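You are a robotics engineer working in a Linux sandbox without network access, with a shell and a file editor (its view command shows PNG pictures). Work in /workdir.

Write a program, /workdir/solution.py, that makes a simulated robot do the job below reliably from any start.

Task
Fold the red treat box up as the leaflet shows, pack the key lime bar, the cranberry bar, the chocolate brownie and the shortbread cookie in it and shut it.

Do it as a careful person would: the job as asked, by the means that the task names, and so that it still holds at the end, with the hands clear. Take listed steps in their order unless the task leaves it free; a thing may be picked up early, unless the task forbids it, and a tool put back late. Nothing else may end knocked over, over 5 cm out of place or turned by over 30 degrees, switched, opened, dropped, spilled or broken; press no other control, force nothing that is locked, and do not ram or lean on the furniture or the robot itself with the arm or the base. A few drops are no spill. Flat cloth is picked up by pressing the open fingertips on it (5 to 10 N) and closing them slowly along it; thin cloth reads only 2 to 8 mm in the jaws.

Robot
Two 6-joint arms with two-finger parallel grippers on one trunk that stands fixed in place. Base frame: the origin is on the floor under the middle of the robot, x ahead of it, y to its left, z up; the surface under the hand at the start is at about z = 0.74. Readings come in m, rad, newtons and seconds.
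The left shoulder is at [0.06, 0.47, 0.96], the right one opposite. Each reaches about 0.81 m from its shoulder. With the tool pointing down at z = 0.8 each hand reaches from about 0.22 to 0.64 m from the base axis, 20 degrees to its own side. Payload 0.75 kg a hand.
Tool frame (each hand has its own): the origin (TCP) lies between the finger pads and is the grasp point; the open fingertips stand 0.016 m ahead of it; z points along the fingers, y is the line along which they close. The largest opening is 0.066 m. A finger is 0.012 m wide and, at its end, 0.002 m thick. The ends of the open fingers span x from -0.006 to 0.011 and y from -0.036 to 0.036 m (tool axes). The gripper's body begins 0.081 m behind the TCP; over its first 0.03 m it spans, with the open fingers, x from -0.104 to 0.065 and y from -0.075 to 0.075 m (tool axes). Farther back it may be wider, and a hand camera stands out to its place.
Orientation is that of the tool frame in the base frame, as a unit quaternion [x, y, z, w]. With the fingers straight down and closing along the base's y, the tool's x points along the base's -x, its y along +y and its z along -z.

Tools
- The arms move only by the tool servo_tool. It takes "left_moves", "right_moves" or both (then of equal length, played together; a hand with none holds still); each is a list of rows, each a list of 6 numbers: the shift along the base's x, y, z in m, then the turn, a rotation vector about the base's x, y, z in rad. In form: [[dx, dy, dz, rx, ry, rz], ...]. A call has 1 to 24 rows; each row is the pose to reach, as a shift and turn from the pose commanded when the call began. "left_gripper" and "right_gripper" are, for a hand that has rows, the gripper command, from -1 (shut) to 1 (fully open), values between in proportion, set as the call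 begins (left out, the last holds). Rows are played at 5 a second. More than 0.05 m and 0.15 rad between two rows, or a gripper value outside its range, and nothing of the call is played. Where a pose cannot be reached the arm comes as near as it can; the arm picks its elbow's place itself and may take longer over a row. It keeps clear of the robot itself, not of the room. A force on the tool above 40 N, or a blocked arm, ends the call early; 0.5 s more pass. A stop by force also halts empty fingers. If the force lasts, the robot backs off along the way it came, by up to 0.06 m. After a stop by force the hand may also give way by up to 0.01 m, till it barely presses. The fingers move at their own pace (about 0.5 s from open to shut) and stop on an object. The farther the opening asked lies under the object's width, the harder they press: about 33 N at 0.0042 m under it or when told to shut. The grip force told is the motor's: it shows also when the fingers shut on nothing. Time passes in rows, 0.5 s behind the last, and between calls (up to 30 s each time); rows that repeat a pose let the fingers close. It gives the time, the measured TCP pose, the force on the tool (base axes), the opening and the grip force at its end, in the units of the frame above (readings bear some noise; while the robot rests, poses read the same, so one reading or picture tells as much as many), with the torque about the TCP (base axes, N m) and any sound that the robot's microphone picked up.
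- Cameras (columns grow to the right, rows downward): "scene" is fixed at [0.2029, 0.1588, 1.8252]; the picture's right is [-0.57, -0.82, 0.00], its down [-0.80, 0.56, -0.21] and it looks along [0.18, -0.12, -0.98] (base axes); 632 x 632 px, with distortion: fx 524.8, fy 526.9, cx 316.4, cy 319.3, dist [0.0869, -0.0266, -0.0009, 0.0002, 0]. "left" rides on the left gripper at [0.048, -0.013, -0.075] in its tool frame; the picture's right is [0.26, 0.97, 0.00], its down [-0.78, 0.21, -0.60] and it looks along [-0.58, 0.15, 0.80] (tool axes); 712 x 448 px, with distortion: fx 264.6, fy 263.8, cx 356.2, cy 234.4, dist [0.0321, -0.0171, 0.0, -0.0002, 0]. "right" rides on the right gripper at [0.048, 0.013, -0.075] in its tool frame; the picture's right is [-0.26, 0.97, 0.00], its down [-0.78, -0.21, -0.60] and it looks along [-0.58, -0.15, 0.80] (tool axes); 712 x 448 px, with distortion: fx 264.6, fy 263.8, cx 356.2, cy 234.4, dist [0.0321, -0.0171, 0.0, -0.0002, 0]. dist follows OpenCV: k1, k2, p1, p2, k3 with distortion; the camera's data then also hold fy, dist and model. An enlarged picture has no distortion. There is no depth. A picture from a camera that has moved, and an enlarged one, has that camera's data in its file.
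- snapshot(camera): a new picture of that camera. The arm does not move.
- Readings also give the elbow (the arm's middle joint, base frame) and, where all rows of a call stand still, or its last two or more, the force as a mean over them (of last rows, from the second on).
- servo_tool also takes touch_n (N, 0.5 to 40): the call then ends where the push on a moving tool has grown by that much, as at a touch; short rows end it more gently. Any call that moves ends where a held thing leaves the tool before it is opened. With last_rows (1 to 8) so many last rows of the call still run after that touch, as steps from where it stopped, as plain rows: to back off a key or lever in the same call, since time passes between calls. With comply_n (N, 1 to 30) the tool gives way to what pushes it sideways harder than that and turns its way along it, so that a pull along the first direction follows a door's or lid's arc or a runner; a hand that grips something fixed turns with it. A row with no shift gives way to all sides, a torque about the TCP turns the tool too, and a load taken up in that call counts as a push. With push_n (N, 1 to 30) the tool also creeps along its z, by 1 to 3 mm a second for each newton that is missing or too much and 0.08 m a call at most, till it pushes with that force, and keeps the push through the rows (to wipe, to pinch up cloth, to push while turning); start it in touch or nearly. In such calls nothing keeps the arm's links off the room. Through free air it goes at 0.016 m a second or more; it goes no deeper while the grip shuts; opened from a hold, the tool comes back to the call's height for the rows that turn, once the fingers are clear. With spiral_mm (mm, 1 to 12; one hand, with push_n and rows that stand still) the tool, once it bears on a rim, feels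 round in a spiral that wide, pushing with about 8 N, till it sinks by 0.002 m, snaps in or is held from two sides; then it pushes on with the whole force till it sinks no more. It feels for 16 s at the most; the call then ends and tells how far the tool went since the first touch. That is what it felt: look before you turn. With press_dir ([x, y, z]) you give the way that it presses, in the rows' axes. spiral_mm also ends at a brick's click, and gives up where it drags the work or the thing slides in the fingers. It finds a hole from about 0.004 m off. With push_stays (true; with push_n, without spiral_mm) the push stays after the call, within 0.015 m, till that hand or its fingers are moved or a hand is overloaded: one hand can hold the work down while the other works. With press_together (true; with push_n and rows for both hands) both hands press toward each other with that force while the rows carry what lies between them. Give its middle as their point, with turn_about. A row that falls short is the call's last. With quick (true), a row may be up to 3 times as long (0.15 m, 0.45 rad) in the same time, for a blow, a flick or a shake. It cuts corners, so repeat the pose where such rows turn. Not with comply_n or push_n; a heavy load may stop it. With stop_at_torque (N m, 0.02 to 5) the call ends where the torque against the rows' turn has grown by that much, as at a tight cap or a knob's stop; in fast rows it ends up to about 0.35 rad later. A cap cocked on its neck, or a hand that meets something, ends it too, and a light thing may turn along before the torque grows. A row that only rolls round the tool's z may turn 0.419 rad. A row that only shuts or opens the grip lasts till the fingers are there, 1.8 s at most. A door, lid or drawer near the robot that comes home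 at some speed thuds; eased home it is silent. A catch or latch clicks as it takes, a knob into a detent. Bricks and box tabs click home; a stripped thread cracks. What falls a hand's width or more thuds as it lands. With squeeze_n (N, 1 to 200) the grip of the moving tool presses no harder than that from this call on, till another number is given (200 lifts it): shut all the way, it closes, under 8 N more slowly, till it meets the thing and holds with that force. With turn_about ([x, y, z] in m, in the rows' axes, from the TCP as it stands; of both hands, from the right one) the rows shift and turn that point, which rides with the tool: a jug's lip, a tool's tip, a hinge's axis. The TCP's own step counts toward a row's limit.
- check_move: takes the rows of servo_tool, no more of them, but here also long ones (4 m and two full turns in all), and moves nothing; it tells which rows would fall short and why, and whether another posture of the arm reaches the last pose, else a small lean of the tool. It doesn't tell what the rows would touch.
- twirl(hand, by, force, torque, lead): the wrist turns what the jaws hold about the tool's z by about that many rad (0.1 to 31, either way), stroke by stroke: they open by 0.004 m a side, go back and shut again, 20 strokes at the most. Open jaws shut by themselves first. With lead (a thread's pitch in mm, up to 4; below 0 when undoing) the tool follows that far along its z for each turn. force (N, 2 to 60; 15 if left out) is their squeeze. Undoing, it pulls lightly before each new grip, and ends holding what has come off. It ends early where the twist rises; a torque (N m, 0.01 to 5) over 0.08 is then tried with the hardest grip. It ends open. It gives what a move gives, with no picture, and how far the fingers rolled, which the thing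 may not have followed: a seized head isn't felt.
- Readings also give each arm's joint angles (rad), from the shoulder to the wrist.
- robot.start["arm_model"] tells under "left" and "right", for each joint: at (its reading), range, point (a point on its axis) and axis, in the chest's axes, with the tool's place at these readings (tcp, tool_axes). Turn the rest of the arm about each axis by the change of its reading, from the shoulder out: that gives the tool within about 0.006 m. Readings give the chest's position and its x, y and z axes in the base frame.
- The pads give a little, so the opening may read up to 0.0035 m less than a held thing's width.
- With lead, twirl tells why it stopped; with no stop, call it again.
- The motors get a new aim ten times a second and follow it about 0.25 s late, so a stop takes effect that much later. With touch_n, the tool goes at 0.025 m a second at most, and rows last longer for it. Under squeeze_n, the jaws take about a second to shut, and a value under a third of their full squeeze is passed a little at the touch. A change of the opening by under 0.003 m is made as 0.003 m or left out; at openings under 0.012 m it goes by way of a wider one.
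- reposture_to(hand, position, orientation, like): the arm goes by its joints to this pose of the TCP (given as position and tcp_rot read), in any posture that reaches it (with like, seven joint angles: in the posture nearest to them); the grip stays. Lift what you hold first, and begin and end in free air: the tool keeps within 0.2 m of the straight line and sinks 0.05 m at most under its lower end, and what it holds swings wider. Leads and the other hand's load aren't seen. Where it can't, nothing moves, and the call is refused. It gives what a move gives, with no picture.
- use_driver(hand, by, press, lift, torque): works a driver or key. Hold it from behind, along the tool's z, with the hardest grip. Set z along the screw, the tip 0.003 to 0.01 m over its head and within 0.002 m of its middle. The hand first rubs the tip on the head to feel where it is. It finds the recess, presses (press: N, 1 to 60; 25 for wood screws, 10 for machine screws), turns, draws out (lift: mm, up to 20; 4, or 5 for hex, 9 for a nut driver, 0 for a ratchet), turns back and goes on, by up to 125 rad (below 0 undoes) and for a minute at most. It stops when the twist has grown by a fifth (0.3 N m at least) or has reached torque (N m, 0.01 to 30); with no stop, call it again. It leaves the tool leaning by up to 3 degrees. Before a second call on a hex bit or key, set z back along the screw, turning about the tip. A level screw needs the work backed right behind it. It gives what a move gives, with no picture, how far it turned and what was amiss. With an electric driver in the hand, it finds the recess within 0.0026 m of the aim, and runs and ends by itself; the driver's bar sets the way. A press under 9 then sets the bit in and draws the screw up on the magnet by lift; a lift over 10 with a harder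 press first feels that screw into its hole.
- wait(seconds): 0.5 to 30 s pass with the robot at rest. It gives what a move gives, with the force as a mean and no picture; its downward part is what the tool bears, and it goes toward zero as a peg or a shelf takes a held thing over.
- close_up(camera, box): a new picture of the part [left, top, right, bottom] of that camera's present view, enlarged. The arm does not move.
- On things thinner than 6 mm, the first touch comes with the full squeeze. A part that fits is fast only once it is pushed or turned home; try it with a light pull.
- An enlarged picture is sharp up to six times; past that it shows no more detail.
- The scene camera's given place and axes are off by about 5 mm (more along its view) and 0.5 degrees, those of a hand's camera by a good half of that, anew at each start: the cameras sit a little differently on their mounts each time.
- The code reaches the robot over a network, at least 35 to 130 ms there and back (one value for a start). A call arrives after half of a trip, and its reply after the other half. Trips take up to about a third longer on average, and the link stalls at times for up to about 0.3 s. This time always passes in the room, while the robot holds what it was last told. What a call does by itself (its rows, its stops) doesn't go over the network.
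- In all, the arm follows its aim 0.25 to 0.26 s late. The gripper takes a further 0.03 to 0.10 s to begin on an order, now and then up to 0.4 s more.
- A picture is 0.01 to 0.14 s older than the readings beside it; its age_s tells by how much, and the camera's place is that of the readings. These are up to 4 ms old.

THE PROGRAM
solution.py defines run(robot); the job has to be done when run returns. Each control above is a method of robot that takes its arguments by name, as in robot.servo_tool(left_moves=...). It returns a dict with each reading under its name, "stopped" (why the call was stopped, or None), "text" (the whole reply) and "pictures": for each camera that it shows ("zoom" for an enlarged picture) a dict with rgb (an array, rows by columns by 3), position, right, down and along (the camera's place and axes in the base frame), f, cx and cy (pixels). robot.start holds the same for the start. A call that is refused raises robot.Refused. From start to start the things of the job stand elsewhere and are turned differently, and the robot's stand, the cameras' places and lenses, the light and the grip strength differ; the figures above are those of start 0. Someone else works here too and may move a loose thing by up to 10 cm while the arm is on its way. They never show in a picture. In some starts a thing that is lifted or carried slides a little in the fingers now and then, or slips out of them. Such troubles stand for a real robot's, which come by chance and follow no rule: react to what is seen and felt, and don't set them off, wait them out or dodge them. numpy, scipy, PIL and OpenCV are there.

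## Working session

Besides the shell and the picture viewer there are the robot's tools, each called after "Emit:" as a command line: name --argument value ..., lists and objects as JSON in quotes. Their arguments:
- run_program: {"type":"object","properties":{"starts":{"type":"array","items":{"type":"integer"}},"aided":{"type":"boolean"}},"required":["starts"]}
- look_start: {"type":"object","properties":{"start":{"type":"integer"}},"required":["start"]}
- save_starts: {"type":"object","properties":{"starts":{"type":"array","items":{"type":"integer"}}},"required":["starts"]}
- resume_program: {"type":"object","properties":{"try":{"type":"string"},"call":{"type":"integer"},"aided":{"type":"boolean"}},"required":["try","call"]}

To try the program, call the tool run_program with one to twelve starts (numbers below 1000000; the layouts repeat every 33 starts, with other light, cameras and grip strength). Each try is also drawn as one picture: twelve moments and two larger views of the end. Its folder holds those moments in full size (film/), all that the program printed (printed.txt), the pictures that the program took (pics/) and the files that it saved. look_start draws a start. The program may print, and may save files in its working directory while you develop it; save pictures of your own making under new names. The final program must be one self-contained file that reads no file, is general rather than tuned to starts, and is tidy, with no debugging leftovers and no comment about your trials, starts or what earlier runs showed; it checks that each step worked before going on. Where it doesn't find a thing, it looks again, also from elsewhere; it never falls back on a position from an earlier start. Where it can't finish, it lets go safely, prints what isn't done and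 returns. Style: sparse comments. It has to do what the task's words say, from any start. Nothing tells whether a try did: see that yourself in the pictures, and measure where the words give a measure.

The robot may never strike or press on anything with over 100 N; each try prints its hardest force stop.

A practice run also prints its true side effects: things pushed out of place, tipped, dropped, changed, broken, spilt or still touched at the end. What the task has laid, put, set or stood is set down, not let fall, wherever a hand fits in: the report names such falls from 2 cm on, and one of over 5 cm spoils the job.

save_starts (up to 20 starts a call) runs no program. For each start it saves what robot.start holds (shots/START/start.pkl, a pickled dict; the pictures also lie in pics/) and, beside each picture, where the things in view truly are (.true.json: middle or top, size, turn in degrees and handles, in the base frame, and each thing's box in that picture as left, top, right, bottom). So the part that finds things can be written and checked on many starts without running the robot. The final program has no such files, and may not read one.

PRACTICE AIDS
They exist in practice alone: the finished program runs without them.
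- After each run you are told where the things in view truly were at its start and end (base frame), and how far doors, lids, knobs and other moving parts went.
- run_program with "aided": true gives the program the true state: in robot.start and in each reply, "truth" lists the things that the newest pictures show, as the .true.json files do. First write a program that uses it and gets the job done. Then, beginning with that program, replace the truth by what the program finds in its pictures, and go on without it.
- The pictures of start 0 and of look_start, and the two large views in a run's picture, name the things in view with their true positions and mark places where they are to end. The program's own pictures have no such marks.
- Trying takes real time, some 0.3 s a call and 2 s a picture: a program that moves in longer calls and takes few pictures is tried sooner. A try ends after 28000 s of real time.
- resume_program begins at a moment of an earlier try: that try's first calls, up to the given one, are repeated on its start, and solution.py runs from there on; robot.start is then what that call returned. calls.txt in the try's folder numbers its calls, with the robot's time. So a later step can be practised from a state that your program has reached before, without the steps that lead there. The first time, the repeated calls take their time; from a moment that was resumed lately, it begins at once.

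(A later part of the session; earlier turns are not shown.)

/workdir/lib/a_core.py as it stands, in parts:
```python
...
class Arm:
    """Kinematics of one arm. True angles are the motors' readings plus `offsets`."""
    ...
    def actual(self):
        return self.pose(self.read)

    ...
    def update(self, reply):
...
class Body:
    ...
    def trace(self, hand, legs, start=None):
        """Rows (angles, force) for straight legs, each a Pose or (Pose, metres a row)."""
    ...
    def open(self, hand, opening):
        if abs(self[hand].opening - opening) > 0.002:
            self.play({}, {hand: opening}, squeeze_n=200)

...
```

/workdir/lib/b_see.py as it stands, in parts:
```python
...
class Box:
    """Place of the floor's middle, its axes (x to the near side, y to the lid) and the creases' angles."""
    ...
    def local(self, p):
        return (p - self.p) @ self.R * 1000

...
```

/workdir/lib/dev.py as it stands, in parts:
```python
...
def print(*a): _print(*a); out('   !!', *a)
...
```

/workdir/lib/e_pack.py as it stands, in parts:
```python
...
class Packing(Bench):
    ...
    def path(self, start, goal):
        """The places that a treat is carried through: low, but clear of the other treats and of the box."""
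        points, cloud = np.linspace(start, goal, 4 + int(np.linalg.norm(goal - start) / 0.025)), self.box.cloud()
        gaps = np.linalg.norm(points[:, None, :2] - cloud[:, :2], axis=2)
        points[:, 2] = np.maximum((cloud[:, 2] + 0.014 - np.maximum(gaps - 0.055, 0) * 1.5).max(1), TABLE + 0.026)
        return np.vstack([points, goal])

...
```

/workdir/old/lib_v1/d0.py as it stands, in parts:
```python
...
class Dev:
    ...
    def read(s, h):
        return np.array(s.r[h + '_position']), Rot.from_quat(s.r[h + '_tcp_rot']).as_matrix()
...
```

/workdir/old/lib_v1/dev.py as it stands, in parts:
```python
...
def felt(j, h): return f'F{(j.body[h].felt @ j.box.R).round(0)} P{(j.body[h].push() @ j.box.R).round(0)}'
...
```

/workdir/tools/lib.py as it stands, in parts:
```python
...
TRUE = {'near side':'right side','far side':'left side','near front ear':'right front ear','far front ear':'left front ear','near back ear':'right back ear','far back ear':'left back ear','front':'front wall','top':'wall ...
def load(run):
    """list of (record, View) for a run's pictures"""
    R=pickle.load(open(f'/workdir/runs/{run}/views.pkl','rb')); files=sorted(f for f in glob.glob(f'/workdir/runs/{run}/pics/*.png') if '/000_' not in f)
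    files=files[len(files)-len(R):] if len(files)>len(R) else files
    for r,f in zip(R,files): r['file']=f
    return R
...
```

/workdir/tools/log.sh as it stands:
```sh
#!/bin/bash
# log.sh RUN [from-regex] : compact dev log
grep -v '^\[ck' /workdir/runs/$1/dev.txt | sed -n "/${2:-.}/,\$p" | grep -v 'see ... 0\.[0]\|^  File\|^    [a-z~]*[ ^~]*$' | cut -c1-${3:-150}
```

```bash
cd /workdir && grep -n "def hook" -A32 old/lib_v1/c_cal.py; grep -n "def on_inner_wall" -A18 old/lib_v1/c_cal.py; grep -n "def tool" -A8 old/lib_v1/c_cal.py; cat exp/e24.py | head -40; tools/log.sh 055_start6 'PRISE UP THE FAR' 170 | head -40
```

```text
167:    def hook(self, hand, crease, axes, gap=11):
168-        """Sets one open finger under a prised flap's edge. Gives the finger's pose for each angle of the flap."""
169-        upright = np.degrees(np.arctan2(-axes[2, 2], -axes[:, 2] @ crease.out))
170-        outer = axes[:, 1] * np.sign(axes[:, 1] @ crease.out) * 0.033
171-
172-        def pose(angle, pull=0, squeeze=0, depth=0.009):
173-            radial, onward = crease.turn(angle) @ crease.out, crease.turn(angle) @ UP
174-            edge = crease.at(0, -CARD / 2) + radial * crease.width - onward * CARD / 2
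175-            tip = edge - crease.turn(max(angle, upright)) @ crease.out * depth
176-            return touching(tip - outer, axes, onward * pull - radial * squeeze)
177-
178-        start = pose(gap).shifted(crease.out * 0.011)
179-        self.approach(hand, start, 0.066, 0.07)
180-        self.body.move(**{hand: [start.shifted(UP * 0.015), (start, 0.005), (pose(gap, 0, 3), 0.004)]})
181-        SAY('hooked', self, hand, crease)
182-        return pose
183-
184-    def overfold(self, hand, crease, axes, angle):
185-        """Lays a prised flap over to this angle, keeps it there till the crease has set, and lets it back."""
186-        arm, pose, pull = self.body[hand], self.hook(hand, crease, axes), crease.torque / (crease.width - 0.005)
187-        self.body.move(**{hand: [(pose(a, pull * min(a / 40, 1), np.interp(a, [40, 80], [4, 0])), 0.008)
188-                                 for a in np.linspace(18, angle - 6, 18)]})
189-        onward, force = crease.turn(angle) @ UP, pull
190-        for _ in range(7):
191-            lag = (pose(angle).p - arm.actual().p) @ onward + 0.0015
192-            if lag < 0.001 or force > 19:
193-                break
194-            force += min(lag * 700, 4)
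195-            self.body.move(**{hand: [pose(angle - 3, force)]})
196-        self.body.wait(7)
197-        SAY('dwelt', self, hand, crease, f'{force:.0f}N lag {lag*1000:.1f}')
198-        self.body.move(**{hand: [(pose(a, pull * max(a - 95, 0) / 70), 0.012) for a in np.linspace(angle, angle / 2, 8)[1:]]})
199-        self.lift(hand)
222:    def on_inner_wall(self, front, top, inner, down):
223-        """Box y and z (mm) of the inner wall's face, this far down from its crease, and the way into that face."""
224-        a, b, c = np.cumsum([front, top, inner])
225-        return (np.array([-81.5 - 48.1 * cos(a) - 6.8 * cos(b) - down * cos(c) - 2 * sin(c),
226-                          1.5 + 48.1 * sin(a) + 6.8 * sin(b) + down * sin(c) - 2 * cos(c)]), np.array([sin(c), cos(c)]))
227-
228-    def astride_front(self, spot, finger, lean, opening=66, force=(0, 0)):
229-        """The pose with the outer (-1) or the inner (1) fingertip at this box y and z."""
230-        y, z = np.array(spot) - finger * opening / 2 * np.array([cos(lean), sin(lean)])
231-        return Pose(self.box.at(0, y, z), self.tool(0, lean, (1, 0)), self.box.way(0, *force))
232-
233-    def raise_front(self):
234-        """Stands the front wall up against the ears, and creases its top strip down over them."""
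235-        def pushing(front, top, inner, down, push):
236-            spot, into = self.on_inner_wall(front, top, inner, down)
237-            return self.astride_front(spot, -1, 30, force=into * push), 0.008
238-
239-        pose = self.hook("left", Crease(self.box, "front", 0, 0.0998), self.tool(0, 30, (1, 0)), gap=5)
240-        self.body.move(left=[(pose(a, np.interp(a, [0, 20, 90], [0, 2.5, 3]), np.interp(a, [20, 50], [2, 0]),
86:    def tool(self, lean_x, lean_y, camera):
87-        """Tool axes with the fingers slanted along the box's x and y (degrees), the hand camera on that side."""
88-        fingers = self.box.way(*np.tan(np.radians([lean_x, lean_y])), -1)
89-        return frame(fingers, cross(fingers, self.box.way(*camera)))
90-
91-    def approach(self, hand, pose, opening, height=0.05):
92-        """Brings the hand over the pose, with its fingers this far apart."""
93-        q = self.body[hand].solve(pose.shifted(UP * height))
94-        if q is None:
def run(robot):
    j = restore(robot, '024_start18', 'prised'); b = j.body
    def look(*names):
        v, sp, n = j.locate(creases=names); print('SEEN', [round(j.box.angles[k]) for k in names], n, '| true', tr(j))
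    try:
        for n, along, lean in (('far side', -30, (15, 30)), ('near side', -25, (-15, 42))):
            j.hold('right', 0, 50, 22, 40)
            j.overfold('left', Crease(j.box, n, along), j.tool(*lean, (0, -1)), 155, 14.5); j.lift('right'); j.rest(*HANDS); j.box.angles[n] = 90
            for e in ('front', 'back'): j.box.angles[f'{n[:-5]} {e} ear'] = -26
            look()
        checkpoint(j, 'sides')
        for hand, other, y, end in (('left', 'right', 50, -1), ('right', 'left', -108, 1)):
            j.hold(other, 0, y, 22, 40)
            for side in (-1, 1): j.fold_ear(hand, side, end); j.box.angles[f"{SIDES[side]} {'front' if end < 0 else 'back'} ear"] = 80
            j.lift(other); j.rest(*HANDS); look()
        checkpoint(j, 'ears')
        print(j.prise('left', Crease(j.box, 'inner', 0, 0.0449), j.tool(8, 0, (1, 0)))); j.box.angles['top'] = 10; look(); checkpoint(j, 'prised')
        j.hold('right', 0, 62, 22, 42)
        j.raise_front(); checkpoint(j, 'raised')
        j.roll_front(); checkpoint(j, 'pinched')
        j.seat_tabs()
        b.move(left=[b["left"].goal().pressing((0, 0, 0))]); b.open("left", 0.04); j.lift('left'); j.lift('right'); j.rest(*HANDS); zm(j, 0, -80, 0.25, 30); print(tr(j)); checkpoint(j, 'rolled')
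    finally: save()
c88 t112 PRISE UP THE FAR SIDE
    prise far side False 64/10/26 62/10/13 62/10/25 62/14/26 40/0/32 39/0/30 42/2/24
   c102 t144 box(5,-3,-1.6) mm0.025 [0,0]  err(-1,-0,-0.6)
    prise far side False 62/11/25 61/11/14 61/11/25 61/16/26 56/11/25 39/0/25 42/2/25
   c116 t176 box(10,-2,0.5) mm0.023 [0,0] fs=9 err(-1,0,0.3)
    prise far side True 62/11/24 60/11/14 60/11/26 60/11/25 57/11/29 47/8/20 45/14/23
   c130 t208 box(18,-4,2.1) mm0.022 [0,22] fs=20 err(-1,1,-0.3)
c130 t208 PRISE UP THE NEAR SIDE
    prise near side True 56/10/20 55/11/23 55/11/27 55/13/27 52/9/28 46/11/28 45/13/9
   c144 t239 box(13,-2,1.4) mm0.022 [12,22] fs=20 err(-2,0,-0.6)
c144 t239 FOLD THE FAR SIDE UP
   c164 t276 box(14,-4,2.3) mm0.028 [12,98] fs=93 ffe=-38 err(-2,0,-0.5)
    gauge fs 84
c164 t276 FOLD THE NEAR SIDE UP
   c184 t315 box(13,-6,2.2) mm0.035 [93,98] fs=93 nfe=-20 ffe=-38 err(-2,1,-0.4)
    gauge ns 93
    seam ffe 56 0.29
    gauge ffe -36
    seam nfe 58 0.26
    gauge nfe -18
c184 t315 FOLD THE EARS IN
   c208 t374 box(12,-6,2.3) mm0.029 [89,91] fs=87 nfe=81 ffe=81 err(-1,0,-0.5)
    seam ffe 80 2.08
    seam nfe 82 1.98
    seam fbe 100 0.12
    gauge fbe -36
    seam nbe 62 0.20
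    gauge nbe -18
c208 t374 FOLD THE EARS IN
   c230 t426 box(12,-6,2.2) mm0.024 [82,84] fs=80 nfe=81 ffe=81 err(-2,1,-0.4)
    seam fbe 90 3.01
    seam nbe 90 2.56
c230 t426 STAND THE FRONT WALL UP
c230 t426 PRISE UP THE INNER
    prise inner True 47/10/23 47/10/23 47/11/28 47/14/27 42/11/30 42/14/29 37/14/12
   c246 t461 box(5,-3,5.1) mm0.027 [82,89] fs=85 nfe=80 ffe=81 inner=12 err(-2,1,-0.3)
   c263 t496 box(4,-4,5.1) mm0.029 [88,88] fs=84 nfe=82 ffe=82 front=49 top=11 inner=59 err(-2,1,-0.3)
    gauge front 57
c263 t496 LOCK THE FRONT WALL'S TABS
   c269 t511  stopped in row 3 (left hand): the held thing left the tool; the commanded pose is now the measured one
```

```bash
cd /workdir && cat tools/lib.py; sed -n 240,266p runs/055_start6/calls.txt | cut -c1-200; ls runs/055_start6/film
```

```text
import sys,pickle,numpy as np,cv2,glob,json,os
from PIL import Image
G={}; exec(compile(''.join(open(f'/workdir/lib/{n}.py').read() for n in ('a_core','b_see','b_treat','c_bench','d_fold','e_pack','f_job')),'solution.py','exec'),G); globals().update({k:v for k,v in G.items() if not k.startswith('__')})
np.set_printoptions(precision=4,suppress=True,linewidth=200)
TRUE = {'near side':'right side','far side':'left side','near front ear':'right front ear','far front ear':'left front ear','near back ear':'right back ear','far back ear':'left back ear','front':'front wall','top':'wall top','inner':'inner wall','back':'back wall','lid':'lid','flap':'lid flap','near wing':'right lid wing','far wing':'left lid wing'}
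def load(run):
    """list of (record, View) for a run's pictures"""
    R=pickle.load(open(f'/workdir/runs/{run}/views.pkl','rb')); files=sorted(f for f in glob.glob(f'/workdir/runs/{run}/pics/*.png') if '/000_' not in f)
    files=files[len(files)-len(R):] if len(files)>len(R) else files
    for r,f in zip(R,files): r['file']=f
    return R
def view_of(r):
    v=View(dict(r['lens'],rgb=np.array(Image.open(r['file']).convert('RGB')))); v.p,v.R=r['p'],r['R']; return v
def box_of(r): return Box(*r['box'][1:])
def true_angles(*rs):
    return {n:r['truth']['red treat box '+t]['now'] for r in rs for n,t in TRUE.items() if 'red treat box '+t in r['truth']}
def draw(v,box=None,k=1,col=(0,255,255),crop=None):
    im=cv2.resize(v.picture['rgb'][...,::-1],None,fx=k,fy=k,interpolation=cv2.INTER_CUBIC).copy()
    if box is not None:
        for s in box.slabs():
            px=v.project(s[:len(s)//2])
            if abs(px).max()<2000: cv2.polylines(im,[np.round(((px+0.5)*k-0.5)*16).astype(np.int32)],True,col,1,cv2.LINE_AA,4)
    if crop is not None:
        px=v.project(crop); c=px.mean(0); w=max(np.ptp(px,axis=0))/2+6; im=cv2.resize(cv2.getRectSubPix(im,(int(2*w*k),int(2*w*k)),tuple(map(float,c*k))),(380,380),interpolation=cv2.INTER_AREA)
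    return im
def sheet(T,cols,out='/workdir/view/m.png'):
    T=list(T)
    while len(T)%cols: T.append(T[0]*0)
    cv2.imwrite(out,np.vstack([np.hstack(T[i:i+cols]) for i in range(0,len(T),cols)]))
240 453.3 s servo_tool
241 455.7 s servo_tool
242 457.7 s servo_tool
243 460.1 s reposture_to
244 461.1 s servo_tool
245 461.2 s snapshot
246 461.3 s snapshot
247 462.8 s servo_tool
248 464.6 s reposture_to
249 466.9 s servo_tool
250 468.6 s reposture_to
251 470.8 s servo_tool
252 474.8 s servo_tool
253 476.6 s servo_tool
254 478.3 s servo_tool
255 483.9 s wait
256 486.7 s servo_tool
257 488.1 s servo_tool
258 490.0 s reposture_to
259 492.2 s servo_tool
260 494.0 s reposture_to
261 495.7 s servo_tool
262 495.8 s snapshot
263 495.9 s snapshot
264 497.7 s servo_tool
265 499.6 s reposture_to
266 501.8 s servo_tool
00_0s.png
01_27s.png
02_65s.png
03_89s.png
04_132s.png
05_186s.png
06_265s.png
07_372s.png
08_518s.png
09_606s.png
10_715s.png
11_796s.png
```

```bash
cd /workdir && cat > tools/trace.py <<'E'
"""tools/trace.py RUN CK hand c0 c1 : tip positions in the box frame after each call"""
import sys; sys.path.insert(0,'/workdir/tools')
from lib import *
run,ck,hand,c0,c1=sys.argv[1:4]+[int(sys.argv[4]),int(sys.argv[5])]
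d=pickle.load(open(f'/workdir/runs/{run}/ck_{ck}.pkl','rb')); L=pickle.load(open(f'/workdir/runs/{run}/log.pkl','rb'))
a=Arm.__new__(Arm); a.__dict__.update(d['arms'][hand]); box=Box(*d['box'][1:])
total=len(open(f'/workdir/runs/{run}/calls.txt').read().strip().split('\n')); first=total-len(L)
for i,(name,kw,r) in enumerate(L):
    n=first+i+1
    if c0<=n<=c1 and hand+'_position' in r:
        a.update(r); p=a.actual(); w=a.opening
        T={k:t['now'] for t in r.get('truth') or [] for k,v in TRUE.items() if t['name']=='red treat box '+v}
        print(n,name[:5],len(kw.get(hand+'_moves',[])),f'w{w*1000:.1f}',box.local(p.p-p.R[:,1]*w/2).round(0),box.local(p.p+p.R[:,1]*w/2).round(0),'F',(a.felt@box.R).round(0),r.get('heard') or '',(r.get('stopped') or '')[:40])
E
python3 tools/trace.py 055_start6 263 left 249 258; python3 tools/trace.py 055_start15 258 left 244 253
```

```text
249 servo 0 w65.6 [   3. -313.  211.] [ -62. -307.  210.] F [-6.  2.  1.]  
250 repos 0 w65.6 [   2. -129.  104.] [   2. -186.   71.] F [-1. -0.  3.]  
251 servo 8 w66.0 [  -0. -117.   34.] [   0. -174.    1.] F [ 5. -5.  2.]  
252 servo 17 w66.0 [  0. -23. 122.] [  0. -80.  89.] F [ 5. -7.  1.]  
253 servo 6 w64.9 [ 5.  6. 99.] [  4. -50.  66.] F [ 3. -3.  8.]  
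254 servo 5 w63.8 [ 5.  4. 77.] [  4. -51.  45.] F [-1.  5. 16.]  
255 wait 0 w63.8 [ 5.  1. 69.] [  4. -54.  38.] F [-3.  7. 10.]  
256 servo 11 w65.6 [  1. -59.  99.] [   2. -115.   66.] F [-7.  6. -4.]  
257 servo 4 w65.6 [ -1. -60. 140.] [  -1. -117.  107.] F [ 0. -0. -4.]  
258 repos 0 w65.6 [  -0. -313.  212.] [ -66. -307.  212.] F [-1.  2. -5.]  
244 servo 0 w66.0 [  29. -316.  211.] [ -37. -312.  210.] F [-7.  3. -0.]  
245 repos 0 w66.0 [   1. -129.  103.] [   1. -187.   70.] F [-2. -0.  3.]  
246 servo 8 w66.0 [  -1. -119.   34.] [  -1. -176.    1.] F [ 6. -7.  4.]  
247 servo 17 w66.0 [  0. -23. 122.] [  0. -80.  89.] F [ 5. -7.  1.]  
248 servo 6 w65.3 [ 2.  7. 99.] [  1. -49.  66.] F [ 0. -1.  7.]  
249 servo 5 w64.3 [ 3.  5. 78.] [  1. -51.  46.] F [-2.  6. 18.]  
250 wait 0 w64.3 [ 2.  2. 72.] [  1. -54.  40.] F [-3.  6. 14.]  
251 servo 11 w66.0 [  2. -56.  99.] [   2. -114.   66.] F [-7.  6. -3.]  
252 servo 4 w66.0 [  0. -56. 140.] [   0. -113.  107.] F [-1. -0. -5.]  
253 repos 0 w66.0 [  26. -316.  212.] [ -40. -313.  212.] F [-0.  1. -4.]  
```

```bash
cd /workdir && for s in 3 13 15; do echo == $s; tools/log.sh 055_start$s 'PRISE UP THE FAR' 150 | sed '/STAND THE/q' | grep -v "seam\|gauge"; done; nproc
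```

```text
== 3
c99 t123 PRISE UP THE FAR SIDE
    prise far side True 62/10/23 62/11/14 62/11/24 61/14/23 59/13/30 59/15/29 42/1/24
   c113 t153 box(-1,-4,1.4) mm0.019 [0,11] fs=11 err(2,-0,0.2)
c113 t153 PRISE UP THE NEAR SIDE
    prise near side True 54/11/26 54/10/24 54/12/28 54/14/29 52/13/28 52/13/28 44/6/10
   c127 t183 box(-0,-3,0.8) mm0.018 [11,11] fs=11 err(2,1,-0.1)
c127 t183 FOLD THE FAR SIDE UP
   c146 t218 box(1,-7,2.0) mm0.023 [11,97] fs=93 ffe=-37 err(1,0,-0.4)
c146 t218 FOLD THE NEAR SIDE UP
   c166 t257 box(-1,-8,2.1) mm0.036 [90,98] fs=93 nfe=-12 ffe=-37 err(2,1,-0.4)
c166 t257 FOLD THE EARS IN
   c188 t308 box(-1,-10,2.0) mm0.026 [88,89] fs=88 nfe=82 ffe=79 err(2,0,-0.3)
c188 t308 FOLD THE EARS IN
   c210 t360 box(-2,-8,2.1) mm0.018 [81,84] fs=80 nfe=82 ffe=79 err(2,-0,-0.5)
c210 t360 STAND THE FRONT WALL UP
== 13
c87 t108 PRISE UP THE FAR SIDE
    prise far side True 63/10/25 62/10/14 62/10/26 62/13/25 60/14/29 59/13/28 41/1/25
   c101 t139 box(-1,-5,1.1) mm0.025 [0,13] fs=11 err(-1,-1,-0.1)
c101 t139 PRISE UP THE NEAR SIDE
    prise near side True 55/10/19 54/10/23 54/10/29 54/12/28 52/13/29 52/12/28 40/0/8
   c115 t170 box(-7,-6,1.0) mm0.023 [10,12] ns=9 err(-1,0,-0.0)
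c115 t170 FOLD THE FAR SIDE UP
   c134 t205 box(-7,-9,1.7) mm0.029 [10,96] fs=93 ffe=-36 err(-1,1,0.2)
c134 t205 FOLD THE NEAR SIDE UP
c134 t205 PRISE UP THE NEAR SIDE
    prise near side True 53/9/21 53/10/26 53/10/27 53/13/27 45/13/24 45/13/27 44/17/8
   c148 t236 box(-12,-8,1.6) mm0.029 [18,96] fs=93 ffe=-36 err(0,0,0.4)
   c168 t275 box(-14,-11,1.4) mm0.038 [92,96] ns=88 nfe=-18 ffe=-36 err(-1,1,0.5)
c168 t275 FOLD THE EARS IN
   c190 t326 box(-16,-12,1.4) mm0.030 [89,90] ns=85 nfe=82 ffe=80 err(-1,0,0.5)
c190 t326 FOLD THE EARS IN
   c212 t378 box(-16,-11,1.3) mm0.025 [82,83] ns=79 nfe=82 ffe=80 err(-1,-0,0.6)
c212 t378 STAND THE FRONT WALL UP
== 15
c89 t111 PRISE UP THE FAR SIDE
    prise far side True 58/10/26 58/10/16 58/10/26 58/13/26 56/15/29 55/14/29 41/0/24
   c103 t142 box(0,3,2.8) mm0.018 [0,15] fs=11 err(-0,1,0.3)
c103 t142 PRISE UP THE NEAR SIDE
    prise near side True 56/10/24 56/10/24 56/10/28 56/13/28 52/13/28 52/13/28 44/12/11
   c117 t172 box(-5,4,1.8) mm0.016 [14,15] fs=11 err(0,1,0.3)
c117 t172 FOLD THE FAR SIDE UP
   c136 t208 box(-4,0,2.9) mm0.023 [15,96] fs=92 ffe=-35 err(0,1,0.3)
c136 t208 FOLD THE NEAR SIDE UP
   c156 t245 box(-6,-2,2.8) mm0.029 [93,96] fs=92 nfe=-23 ffe=-35 err(-1,1,0.3)
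c156 t245 FOLD THE EARS IN
   c178 t296 box(-7,-3,2.7) mm0.021 [90,90] fs=86 nfe=82 ffe=80 err(-0,0,0.4)
c178 t296 FOLD THE EARS IN
   !! fold the ears in: the right hand cannot reach [ 0.536 -0.005  0.754]
   c190 t313 box(-8,-2,2.6) mm0.022 [90,89] fs=86 nfe=82 ffe=80 err(1,1,0.5)
   !! fold the ears in: the right hand cannot reach [ 0.536 -0.005  0.754]
   c202 t330 box(-8,-2,2.6) mm0.022 [90,90] fs=86 nfe=82 ffe=80 err(-0,0,0.5)
   c225 t382 box(-8,-2,2.6) mm0.020 [81,81] fs=78 nfe=82 ffe=80 err(-0,1,0.5)
c225 t382 STAND THE FRONT WALL UP
2
```

```bash
cd /workdir && cat lib/e_pack.py lib/b_treat.py
```

```text
# ---------------------------------------------------------------- handling the treats

BITE, SQUEEZE = 0.0045, 4
# The room that the hands need around the box while they fold it (mm).
ROOM = [(s * x, y) for x, y in ((60, -230), (170, -140), (170, 290), (60, 370)) for s in (1, -1)]
LOOKOUTS = [(0.26, 0.4, 0.98), (0.42, 0.38, 0.95), (0.3, 0.2, 1.0), (0.44, 0.22, 0.98)]
# The outermost corners of the hand, from its fingertips.
HAND = np.array([[-0.114, 0.023, -0.108], [-0.114, -0.023, -0.108], [0, 0.076, -0.087], [0, -0.076, -0.087],
                 [0.06, 0, -0.088]])


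def heading(v):
    return np.arctan2(v[1], v[0])


def depth_in(hull, point):
    return cv2.pointPolygonTest(hull, (float(point[0]), float(point[1])), True)


class Packing(Bench):
    """Finding, moving and packing the treats."""

    def nearer_hand(self, p):
        return "left" if p[1] > -0.03 else "right"

    def search(self, names):
        """Finds these treats, from one lookout after another."""
        best, views = dict.fromkeys(names, (0.12, None)), []
        first = self.nearer_hand(self.treats[names[0]].p) if names[0] in self.treats else "left"
        for pair in (LOOKOUTS[:2], LOOKOUTS[2:]):
            for hand in (first, OTHER[first]):
                for spot in pair:
                    if min(score for score, _ in best.values()) < 0.4:
                        p = np.array(spot) * [1, INWARD[hand], 1]
                        self.approach(hand, Pose(p, leaning(self.body[hand], p, 0)), 0.066, 0)
                        views.append(self.view(hand))
                        for name in names:
                            treat, score = find_treat(views[-1], name, self.box)
                            best[name] = max(best[name], (score, treat), key=lambda pair: pair[0])
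                self.rest(hand)
        for name, (score, treat) in best.items():
            if treat is None:
                treat, score = find_treat(self.view("scene"), name, self.box)
                if score < 0.12:
                    raise Trouble(f"the {name} was not found")
            self.treats[name] = treat
        for view in views:
            self.chart(view)

    def grasp(self, treat, turn, lean, cant):
        """The pose that takes the treat across, turned and slanted along it and across it (degrees)."""
        along, across = rot(UP * (treat.yaw + np.radians(turn))).T[:2]
        R = frame(along * np.tan(np.radians(lean)) + across * np.tan(np.radians(cant)) - UP, across)
        return touching(treat.p + UP * (BITE + 0.02 * abs(sin(cant)) - 0.002 * abs(sin(lean))) + R[:, 2] * [0.005, 0.005, 0], R)

    def path(self, start, goal):
        """The places that a treat is carried through: low, but clear of the other treats and of the box."""
        points, cloud = np.linspace(start, goal, 4 + int(np.linalg.norm(goal - start) / 0.025)), self.box.cloud()
        gaps = np.linalg.norm(points[:, None, :2] - cloud[:, :2], axis=2)
        points[:, 2] = np.maximum((cloud[:, 2] + 0.014 - np.maximum(gaps - 0.055, 0) * 1.5).max(1), TABLE + 0.026)
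        return np.vstack([points, goal])

    def route(self, treat, grasp, path, turn):
        """The hand's poses along the path, turning the treat by this much on the way."""
        turns = [rot(UP * turn * part) for part in np.append(np.linspace(0, 1, len(path) - 1), 1)]
        return [Pose(p + R @ (grasp.p - treat.p), R @ grasp.R) for p, R in zip(path, turns)]

    def plan(self, hand, treat, goal, way, leans, cants=(0,)):
        """The best way to take the treat and bring it to the goal with its length along way: the grasp's angles and
        the turn. None if there is none."""
        arm, path, options = self.body[hand], self.path(treat.p, goal), []
        step = 30 if treat.round else 90 if treat.length == treat.width else 180
        for angles in product(range(0, 360, step), leans, cants):
            pose = self.grasp(treat, *angles)
            q = arm.solve(pose)
            if (q is None or q[1] > arm.range[1, 1] - 0.08 or arm.solve(pose.shifted(UP * 0.08)) is None
                    or (pose.p + HAND @ pose.R.T)[:, 2].min() < TABLE + 0.03):
                continue
            short = (heading(way) - treat.yaw - np.radians(angles[0]) + np.pi) % (2 * np.pi) - np.pi
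            for turn in (short, short - np.copysign(2 * np.pi, short)):
                poses = [pose.shifted(UP * 0.08), pose, *self.route(treat, pose, path, turn)]
                # What stands at the back of the table leans away.
                corners = np.vstack([pose.p + HAND @ pose.R.T for pose in poses])
                corners[:, 0] = np.maximum(corners[:, 0] - 0.5 * (corners[:, 2] - TABLE), 0.36)
                risk = max(0.02 - self.margins(corners).min(), 0)
                options.append((abs(angles[1]) / 10 + abs(angles[2]) / 4 + abs(turn) * 0.3 + risk * 100, angles, turn, poses))
        for _, angles, turn, poses in sorted(options, key=lambda option: option[0]):
            try:
                rows = self.body.trace(hand, poses[1:], (arm.solve(poses[0]), np.zeros(3)))
            except Trouble:
                continue
            if rows[-1][0][1] < arm.range[1, 1] - 0.13:
                return angles, turn
        return None

    def move_treat(self, hand, name, goal, way, angles, turn):
        """Takes a treat as planned, once a close look shows it there, and sets it down at the goal."""
        arm, treat = self.body[hand], self.treats[name]
        grasp = self.grasp(treat, *angles)
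        self.approach(hand, grasp, 0.066, 0.08)
        period = np.pi / 2 if treat.length == treat.width else np.pi
        for slack, height in ((0.03, 0.024), (0.008, 0)):
            seen, score = find_treat(self.view(hand), name, self.box, treat.p, z=treat.p[2])
            if score < 0.15:
                del self.treats[name]
                raise Trouble(f"the {name} is no longer there")
            twist = 0 if treat.round else (seen.yaw - treat.yaw + period / 2) % period - period / 2
            moved = np.linalg.norm(seen.p - treat.p) > slack or abs(twist) > slack * 20
            seen.yaw, turn = treat.yaw + twist, turn - twist
            treat = self.treats[name] = seen
            if moved:
                raise Trouble(f"the {name} has been moved")
            grasp = self.grasp(treat, *angles)
            self.body.move(**{hand: [(grasp.shifted(UP * 0.024), 0.02), (grasp.shifted(UP * height), 0.006)]})
        poses = self.route(treat, grasp, self.path(treat.p, goal), turn)
        rows = self.body.trace(hand, [(poses[0], 0.012), *poses[1:-1], (poses[-1].shifted(UP * 0.012), 0.015), (poses[-1], 0.004)])
        self.body.grip(hand, 0, SQUEEZE, 12)
        del self.treats[name]
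        try:
            if not treat.width - 0.008 < arm.opening < treat.width + 0.007:
                raise Trouble(f"the {name} is not in the fingers")
            self.body.play({hand: rows})
        except Trouble:
            self.put_down(hand)
            raise
        self.treats[name] = Treat(name, goal, heading(way))
        self.body.open(hand, treat.width + 0.009)
        self.body.move(**{hand: [(poses[-1].shifted(UP * 0.024), 0.008),
                                 *[pose.shifted(UP * 0.02) for pose in poses[-2::-1] if pose.p[2] > TABLE + 0.045]]})

    def put_down(self, hand):
        """After a mishap: sets down what may still be in the fingers, and raises the hand over the box."""
        arm = self.body[hand]
        here = arm.actual()
        if arm.opening > 0.03:
            self.body.move(**{hand: [(Pose([*here.p[:2], TABLE + CARD + BITE], here.R), 0.008)]})
        self.body.open(hand, 0.06)
        self.body.move(**{hand: [Pose([*here.p[:2], max(here.p[2], self.box.cloud()[:, 2].max()) + 0.03], here.R)]})

    def room(self):
        """The part of the table that the box and the hands will need."""
        between = Box((self.box.p + PLACE.p) / 2, rot(rotvec(PLACE.R @ self.box.R.T) / 2) @ self.box.R, self.box.angles)
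        points = np.vstack([[PLACE.at(*corner) for corner in ROOM], *self.box.slabs(), *between.slabs()])
        return cv2.convexHull(points[:, :2].astype(np.float32))

    def free_spot(self, hand, name, room):
        """A place on the table within the hand's easy reach, clear of the room and of the other treats."""
        spots = np.array([(x, y, TABLE) for x in MAP_X[::2] if 0.32 < x < 0.6 for y in MAP_Y[::2]])
        spots = spots[abs(np.linalg.norm((spots - self.body[hand].shoulder)[:, :2], axis=1) - 0.41) < 0.14]
        clear = np.min([self.margins(spots) - 0.04, [-depth_in(room, p) - 0.036 for p in spots],
                        *[np.linalg.norm(spots - other.p, axis=1) - 0.08
                          for other in self.treats.values() if other.name != name]], 0)
        return spots[np.argmax(np.minimum(clear, 0.012) - 0.03 * np.linalg.norm(spots - self.treats[name].p, axis=1))]

    def park(self, name, room):
        """Moves a treat to a free place from where it is easily taken."""
        if name not in self.treats:
            self.search([name])
        treat = self.treats[name]
        hand = self.nearer_hand(treat.p)
        goal = self.free_spot(hand, name, room)
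        way = goal - self.body[hand].shoulder
        plan = self.plan(hand, treat, goal, way, (0, 10, 20, 30, 40, 45), (0, 10, -10))
        if plan is None:
            raise Trouble(f"the {name} is out of reach")
        self.move_treat(hand, name, goal, way, *plan)

    def stow(self, name):
        """Puts a treat in its place in the box; one that lies awkwardly is first brought nearer."""
        if name not in self.treats:
            self.search([name])
        treat = self.treats[name]
        hand = self.nearer_hand(treat.p)
        goal, way = self.box.at(*TREATS[name][3], CARD * 1000), self.box.way(0, INWARD[hand])
        plan = self.plan(hand, treat, goal, way, (0, 8, 15, 22))
        if plan is None:
            corners = np.vstack(self.box.slabs())[:, :2].astype(np.float32)
            self.park(name, cv2.convexHull(np.vstack([corners + [[0, 0.03]], corners]).astype(np.float32)))
        else:
            self.move_treat(hand, name, goal, way, *plan)

    def inside(self, name):
        """Whether a treat is known to lie within the box's walls."""
        return name in self.treats and bool(np.all(abs(self.box.local(self.treats[name].p)[:2]) < [72, 66]))


# ---------------------------------------------------------------- the treats in pictures

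# Colours against the wood's, as the logarithms of red over green, blue over green, and green.
SHADES = {"wood": (0, 0, 0), "card": (0.52, 0.33, -0.46), "grey": (-0.32, 0.44, -0.3), "jam": (0.28, -0.66, 0.04),
          "key lime bar": (-0.37, -0.21, 0.6), "cranberry bar": (0.52, 0.53, -0.68),
          "chocolate brownie": (-0.05, 0.28, -0.6), "shortbread cookie": (-0.13, 0, 0.39)}
# Length, width, the depth of the coloured layer, and the place in the box (mm).
TREATS = {"key lime bar": (66, 40, 8, (-38, -28)), "cranberry bar": (66, 40, 8, (38, -28)),
          "chocolate brownie": (48, 48, 18, (-34, 37)), "shortbread cookie": (50, 50, 12, (33, 39))}
TALL = 0.018


class Treat:
    """Place of the middle of a treat's foot, and the heading of its length (rad)."""

    def __init__(self, name, p, yaw=0.0):
        self.name, self.p, self.yaw = name, np.array(p, float), yaw
        self.length, self.width, self.layer = np.array(TREATS[name][:3]) / 1000
        self.round = "cookie" in name

    def outline(self, margin=0.0):
        if self.round:
            around = np.arange(0, 360, 15)
            return self.p[:2] + np.c_[cos(around), sin(around)] * (self.width / 2 + margin)
        corners = np.array([[1, 1], [-1, 1], [-1, -1], [1, -1]]) * (np.array([self.length, self.width]) / 2 + margin)
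        return self.p[:2] + corners @ rot(UP * self.yaw)[:2, :2].T


def log_colours(rgb):
    logs = np.log(rgb + 6.0)
    return np.stack([logs[..., 0] - logs[..., 1], logs[..., 2] - logs[..., 1], logs[..., 1]], -1)


def wood_colour(view):
    colours, seen = top_view(view, TABLE, np.arange(0.3, 0.7, 0.005), np.arange(-0.42, 0.5, 0.005))
    logs = log_colours(colours[seen])
    wooden = (abs(logs[:, 0] - 0.28) < 0.15) & (abs(logs[:, 1] + 0.42) < 0.2)
    return np.median(logs[wooden], 0) if wooden.sum() > 50 else np.array([0.29, -0.4, 4.5])


def shares(colours, wood):
    """For each of the shades, how likely each pixel is to be of it."""
    logs = log_colours(colours) - wood
    fits = {name: np.exp(-0.5 * (((logs - shade) / [0.07, 0.11, 1.5 if name == "grey" else 0.33]) ** 2).sum(-1))
            for name, shade in SHADES.items()}
    total = sum(fits.values()) + 0.004
    return {name: (fit / total).astype(np.float32) for name, fit in fits.items()}


def stencil(outline, cell, span):
    """The convex hull of these points around (0, 0) as a picture."""
    mask = np.zeros((2 * span + 1,) * 2, np.uint8)
    hull = cv2.convexHull(np.round((outline[:, ::-1] / cell + span) * 16).astype(np.int32))
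    return cv2.fillConvexPoly(mask, hull, 255, cv2.LINE_AA, 4).astype(np.float32) / 255


def match_treat(view, name, box, low, high, z, cell, yaws):
    """The best match for the treat with its middle between these corners, and its score (up to 1)."""
    span = int(0.065 / cell)
    xs, ys = (np.arange(a / cell - span, b / cell + span) * cell for a, b in zip(low, high))
    colours, seen = top_view(view, z + TALL, xs, ys)
    share, probe = shares(colours, wood_colour(view)), Treat(name, np.zeros(3))
    # Red away from the box is not card.
    pixels = view.project(np.stack(np.broadcast_arrays(xs[:, None], ys[None, :], z + TALL), -1)).astype(np.float32)
    stray = share["card"] * (cv2.remap(cv2.dilate(view.silhouette(box), np.ones((7, 7))), pixels, None, cv2.INTER_NEAREST) == 0)
    share["card"], share["cranberry bar"] = share["card"] - stray, share["cranberry bar"] + stray
    blue = np.log(colours[..., 2] + 6)
    icing = cv2.morphologyEx(blue, cv2.MORPH_TOPHAT, np.ones((int(0.006 / cell) * 2 + 1,) * 2)) > 0.22
    topping = (share["jam"] if probe.round else icing.astype(np.float32)) * seen
    body, ground = share[name] * seen, (share["wood"] + share["card"]) * seen
    votes = np.maximum(body, topping * 0.6) - ground * (1 - topping)
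    middle = (np.array(low) + high) / 2
    smear = (view.p[:2] - middle) / (view.p[2] - z) * probe.layer * (cell < 0.002)
    best = (-np.inf, None)
    for probe.yaw in [0.0] if probe.round else yaws:
        core, inside, outside = (stencil(np.vstack([probe.outline(margin), probe.outline(margin) + smear * (margin >= 0)]),
                                         cell, span) for margin in (-0.016 if probe.round else -0.009, 0, 0.014))
        rim = outside - inside
        sums = [cv2.matchTemplate(image, shape / shape.sum(), cv2.TM_CCORR) for image, shape in (
            (votes, inside), (body, rim), (body, inside), (ground, rim), (topping, core))]
        scores = sums[0] - sums[1] * rim.sum() / inside.sum() + sums[4] * 0.3 * probe.round
        if cell > 0.002:
            scores *= np.minimum(sums[2] * 2.5, 1) * np.minimum(sums[3] * 2, 1) * np.minimum(0.55 + sums[4] * 3, 1)
        i, j = np.unravel_index(scores.argmax(), scores.shape)
        if scores[i, j] > best[0]:
            best = (scores[i, j], Treat(name, [xs[i + span], ys[j + span], z], probe.yaw))
    return best[1], best[0]


def find_treat(view, name, box, near=None, reach=0.14, z=TABLE):
    """The treat in this view, within reach of a place or anywhere on the table, and how sure that is (0 to 1)."""
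    low, high = ((0.22, -0.52), (0.86, 0.62)) if near is None else (near[:2] - reach, near[:2] + reach)
    treat, score = match_treat(view, name, box, low, high, z, 0.003, np.radians(np.arange(0, 180, 15)))
    yaws = treat.yaw + np.radians(np.arange(-24, 25, 3))
    return match_treat(view, name, box, treat.p[:2] - 0.016, treat.p[:2] + 0.016, z, 0.001, yaws)[0], score
```

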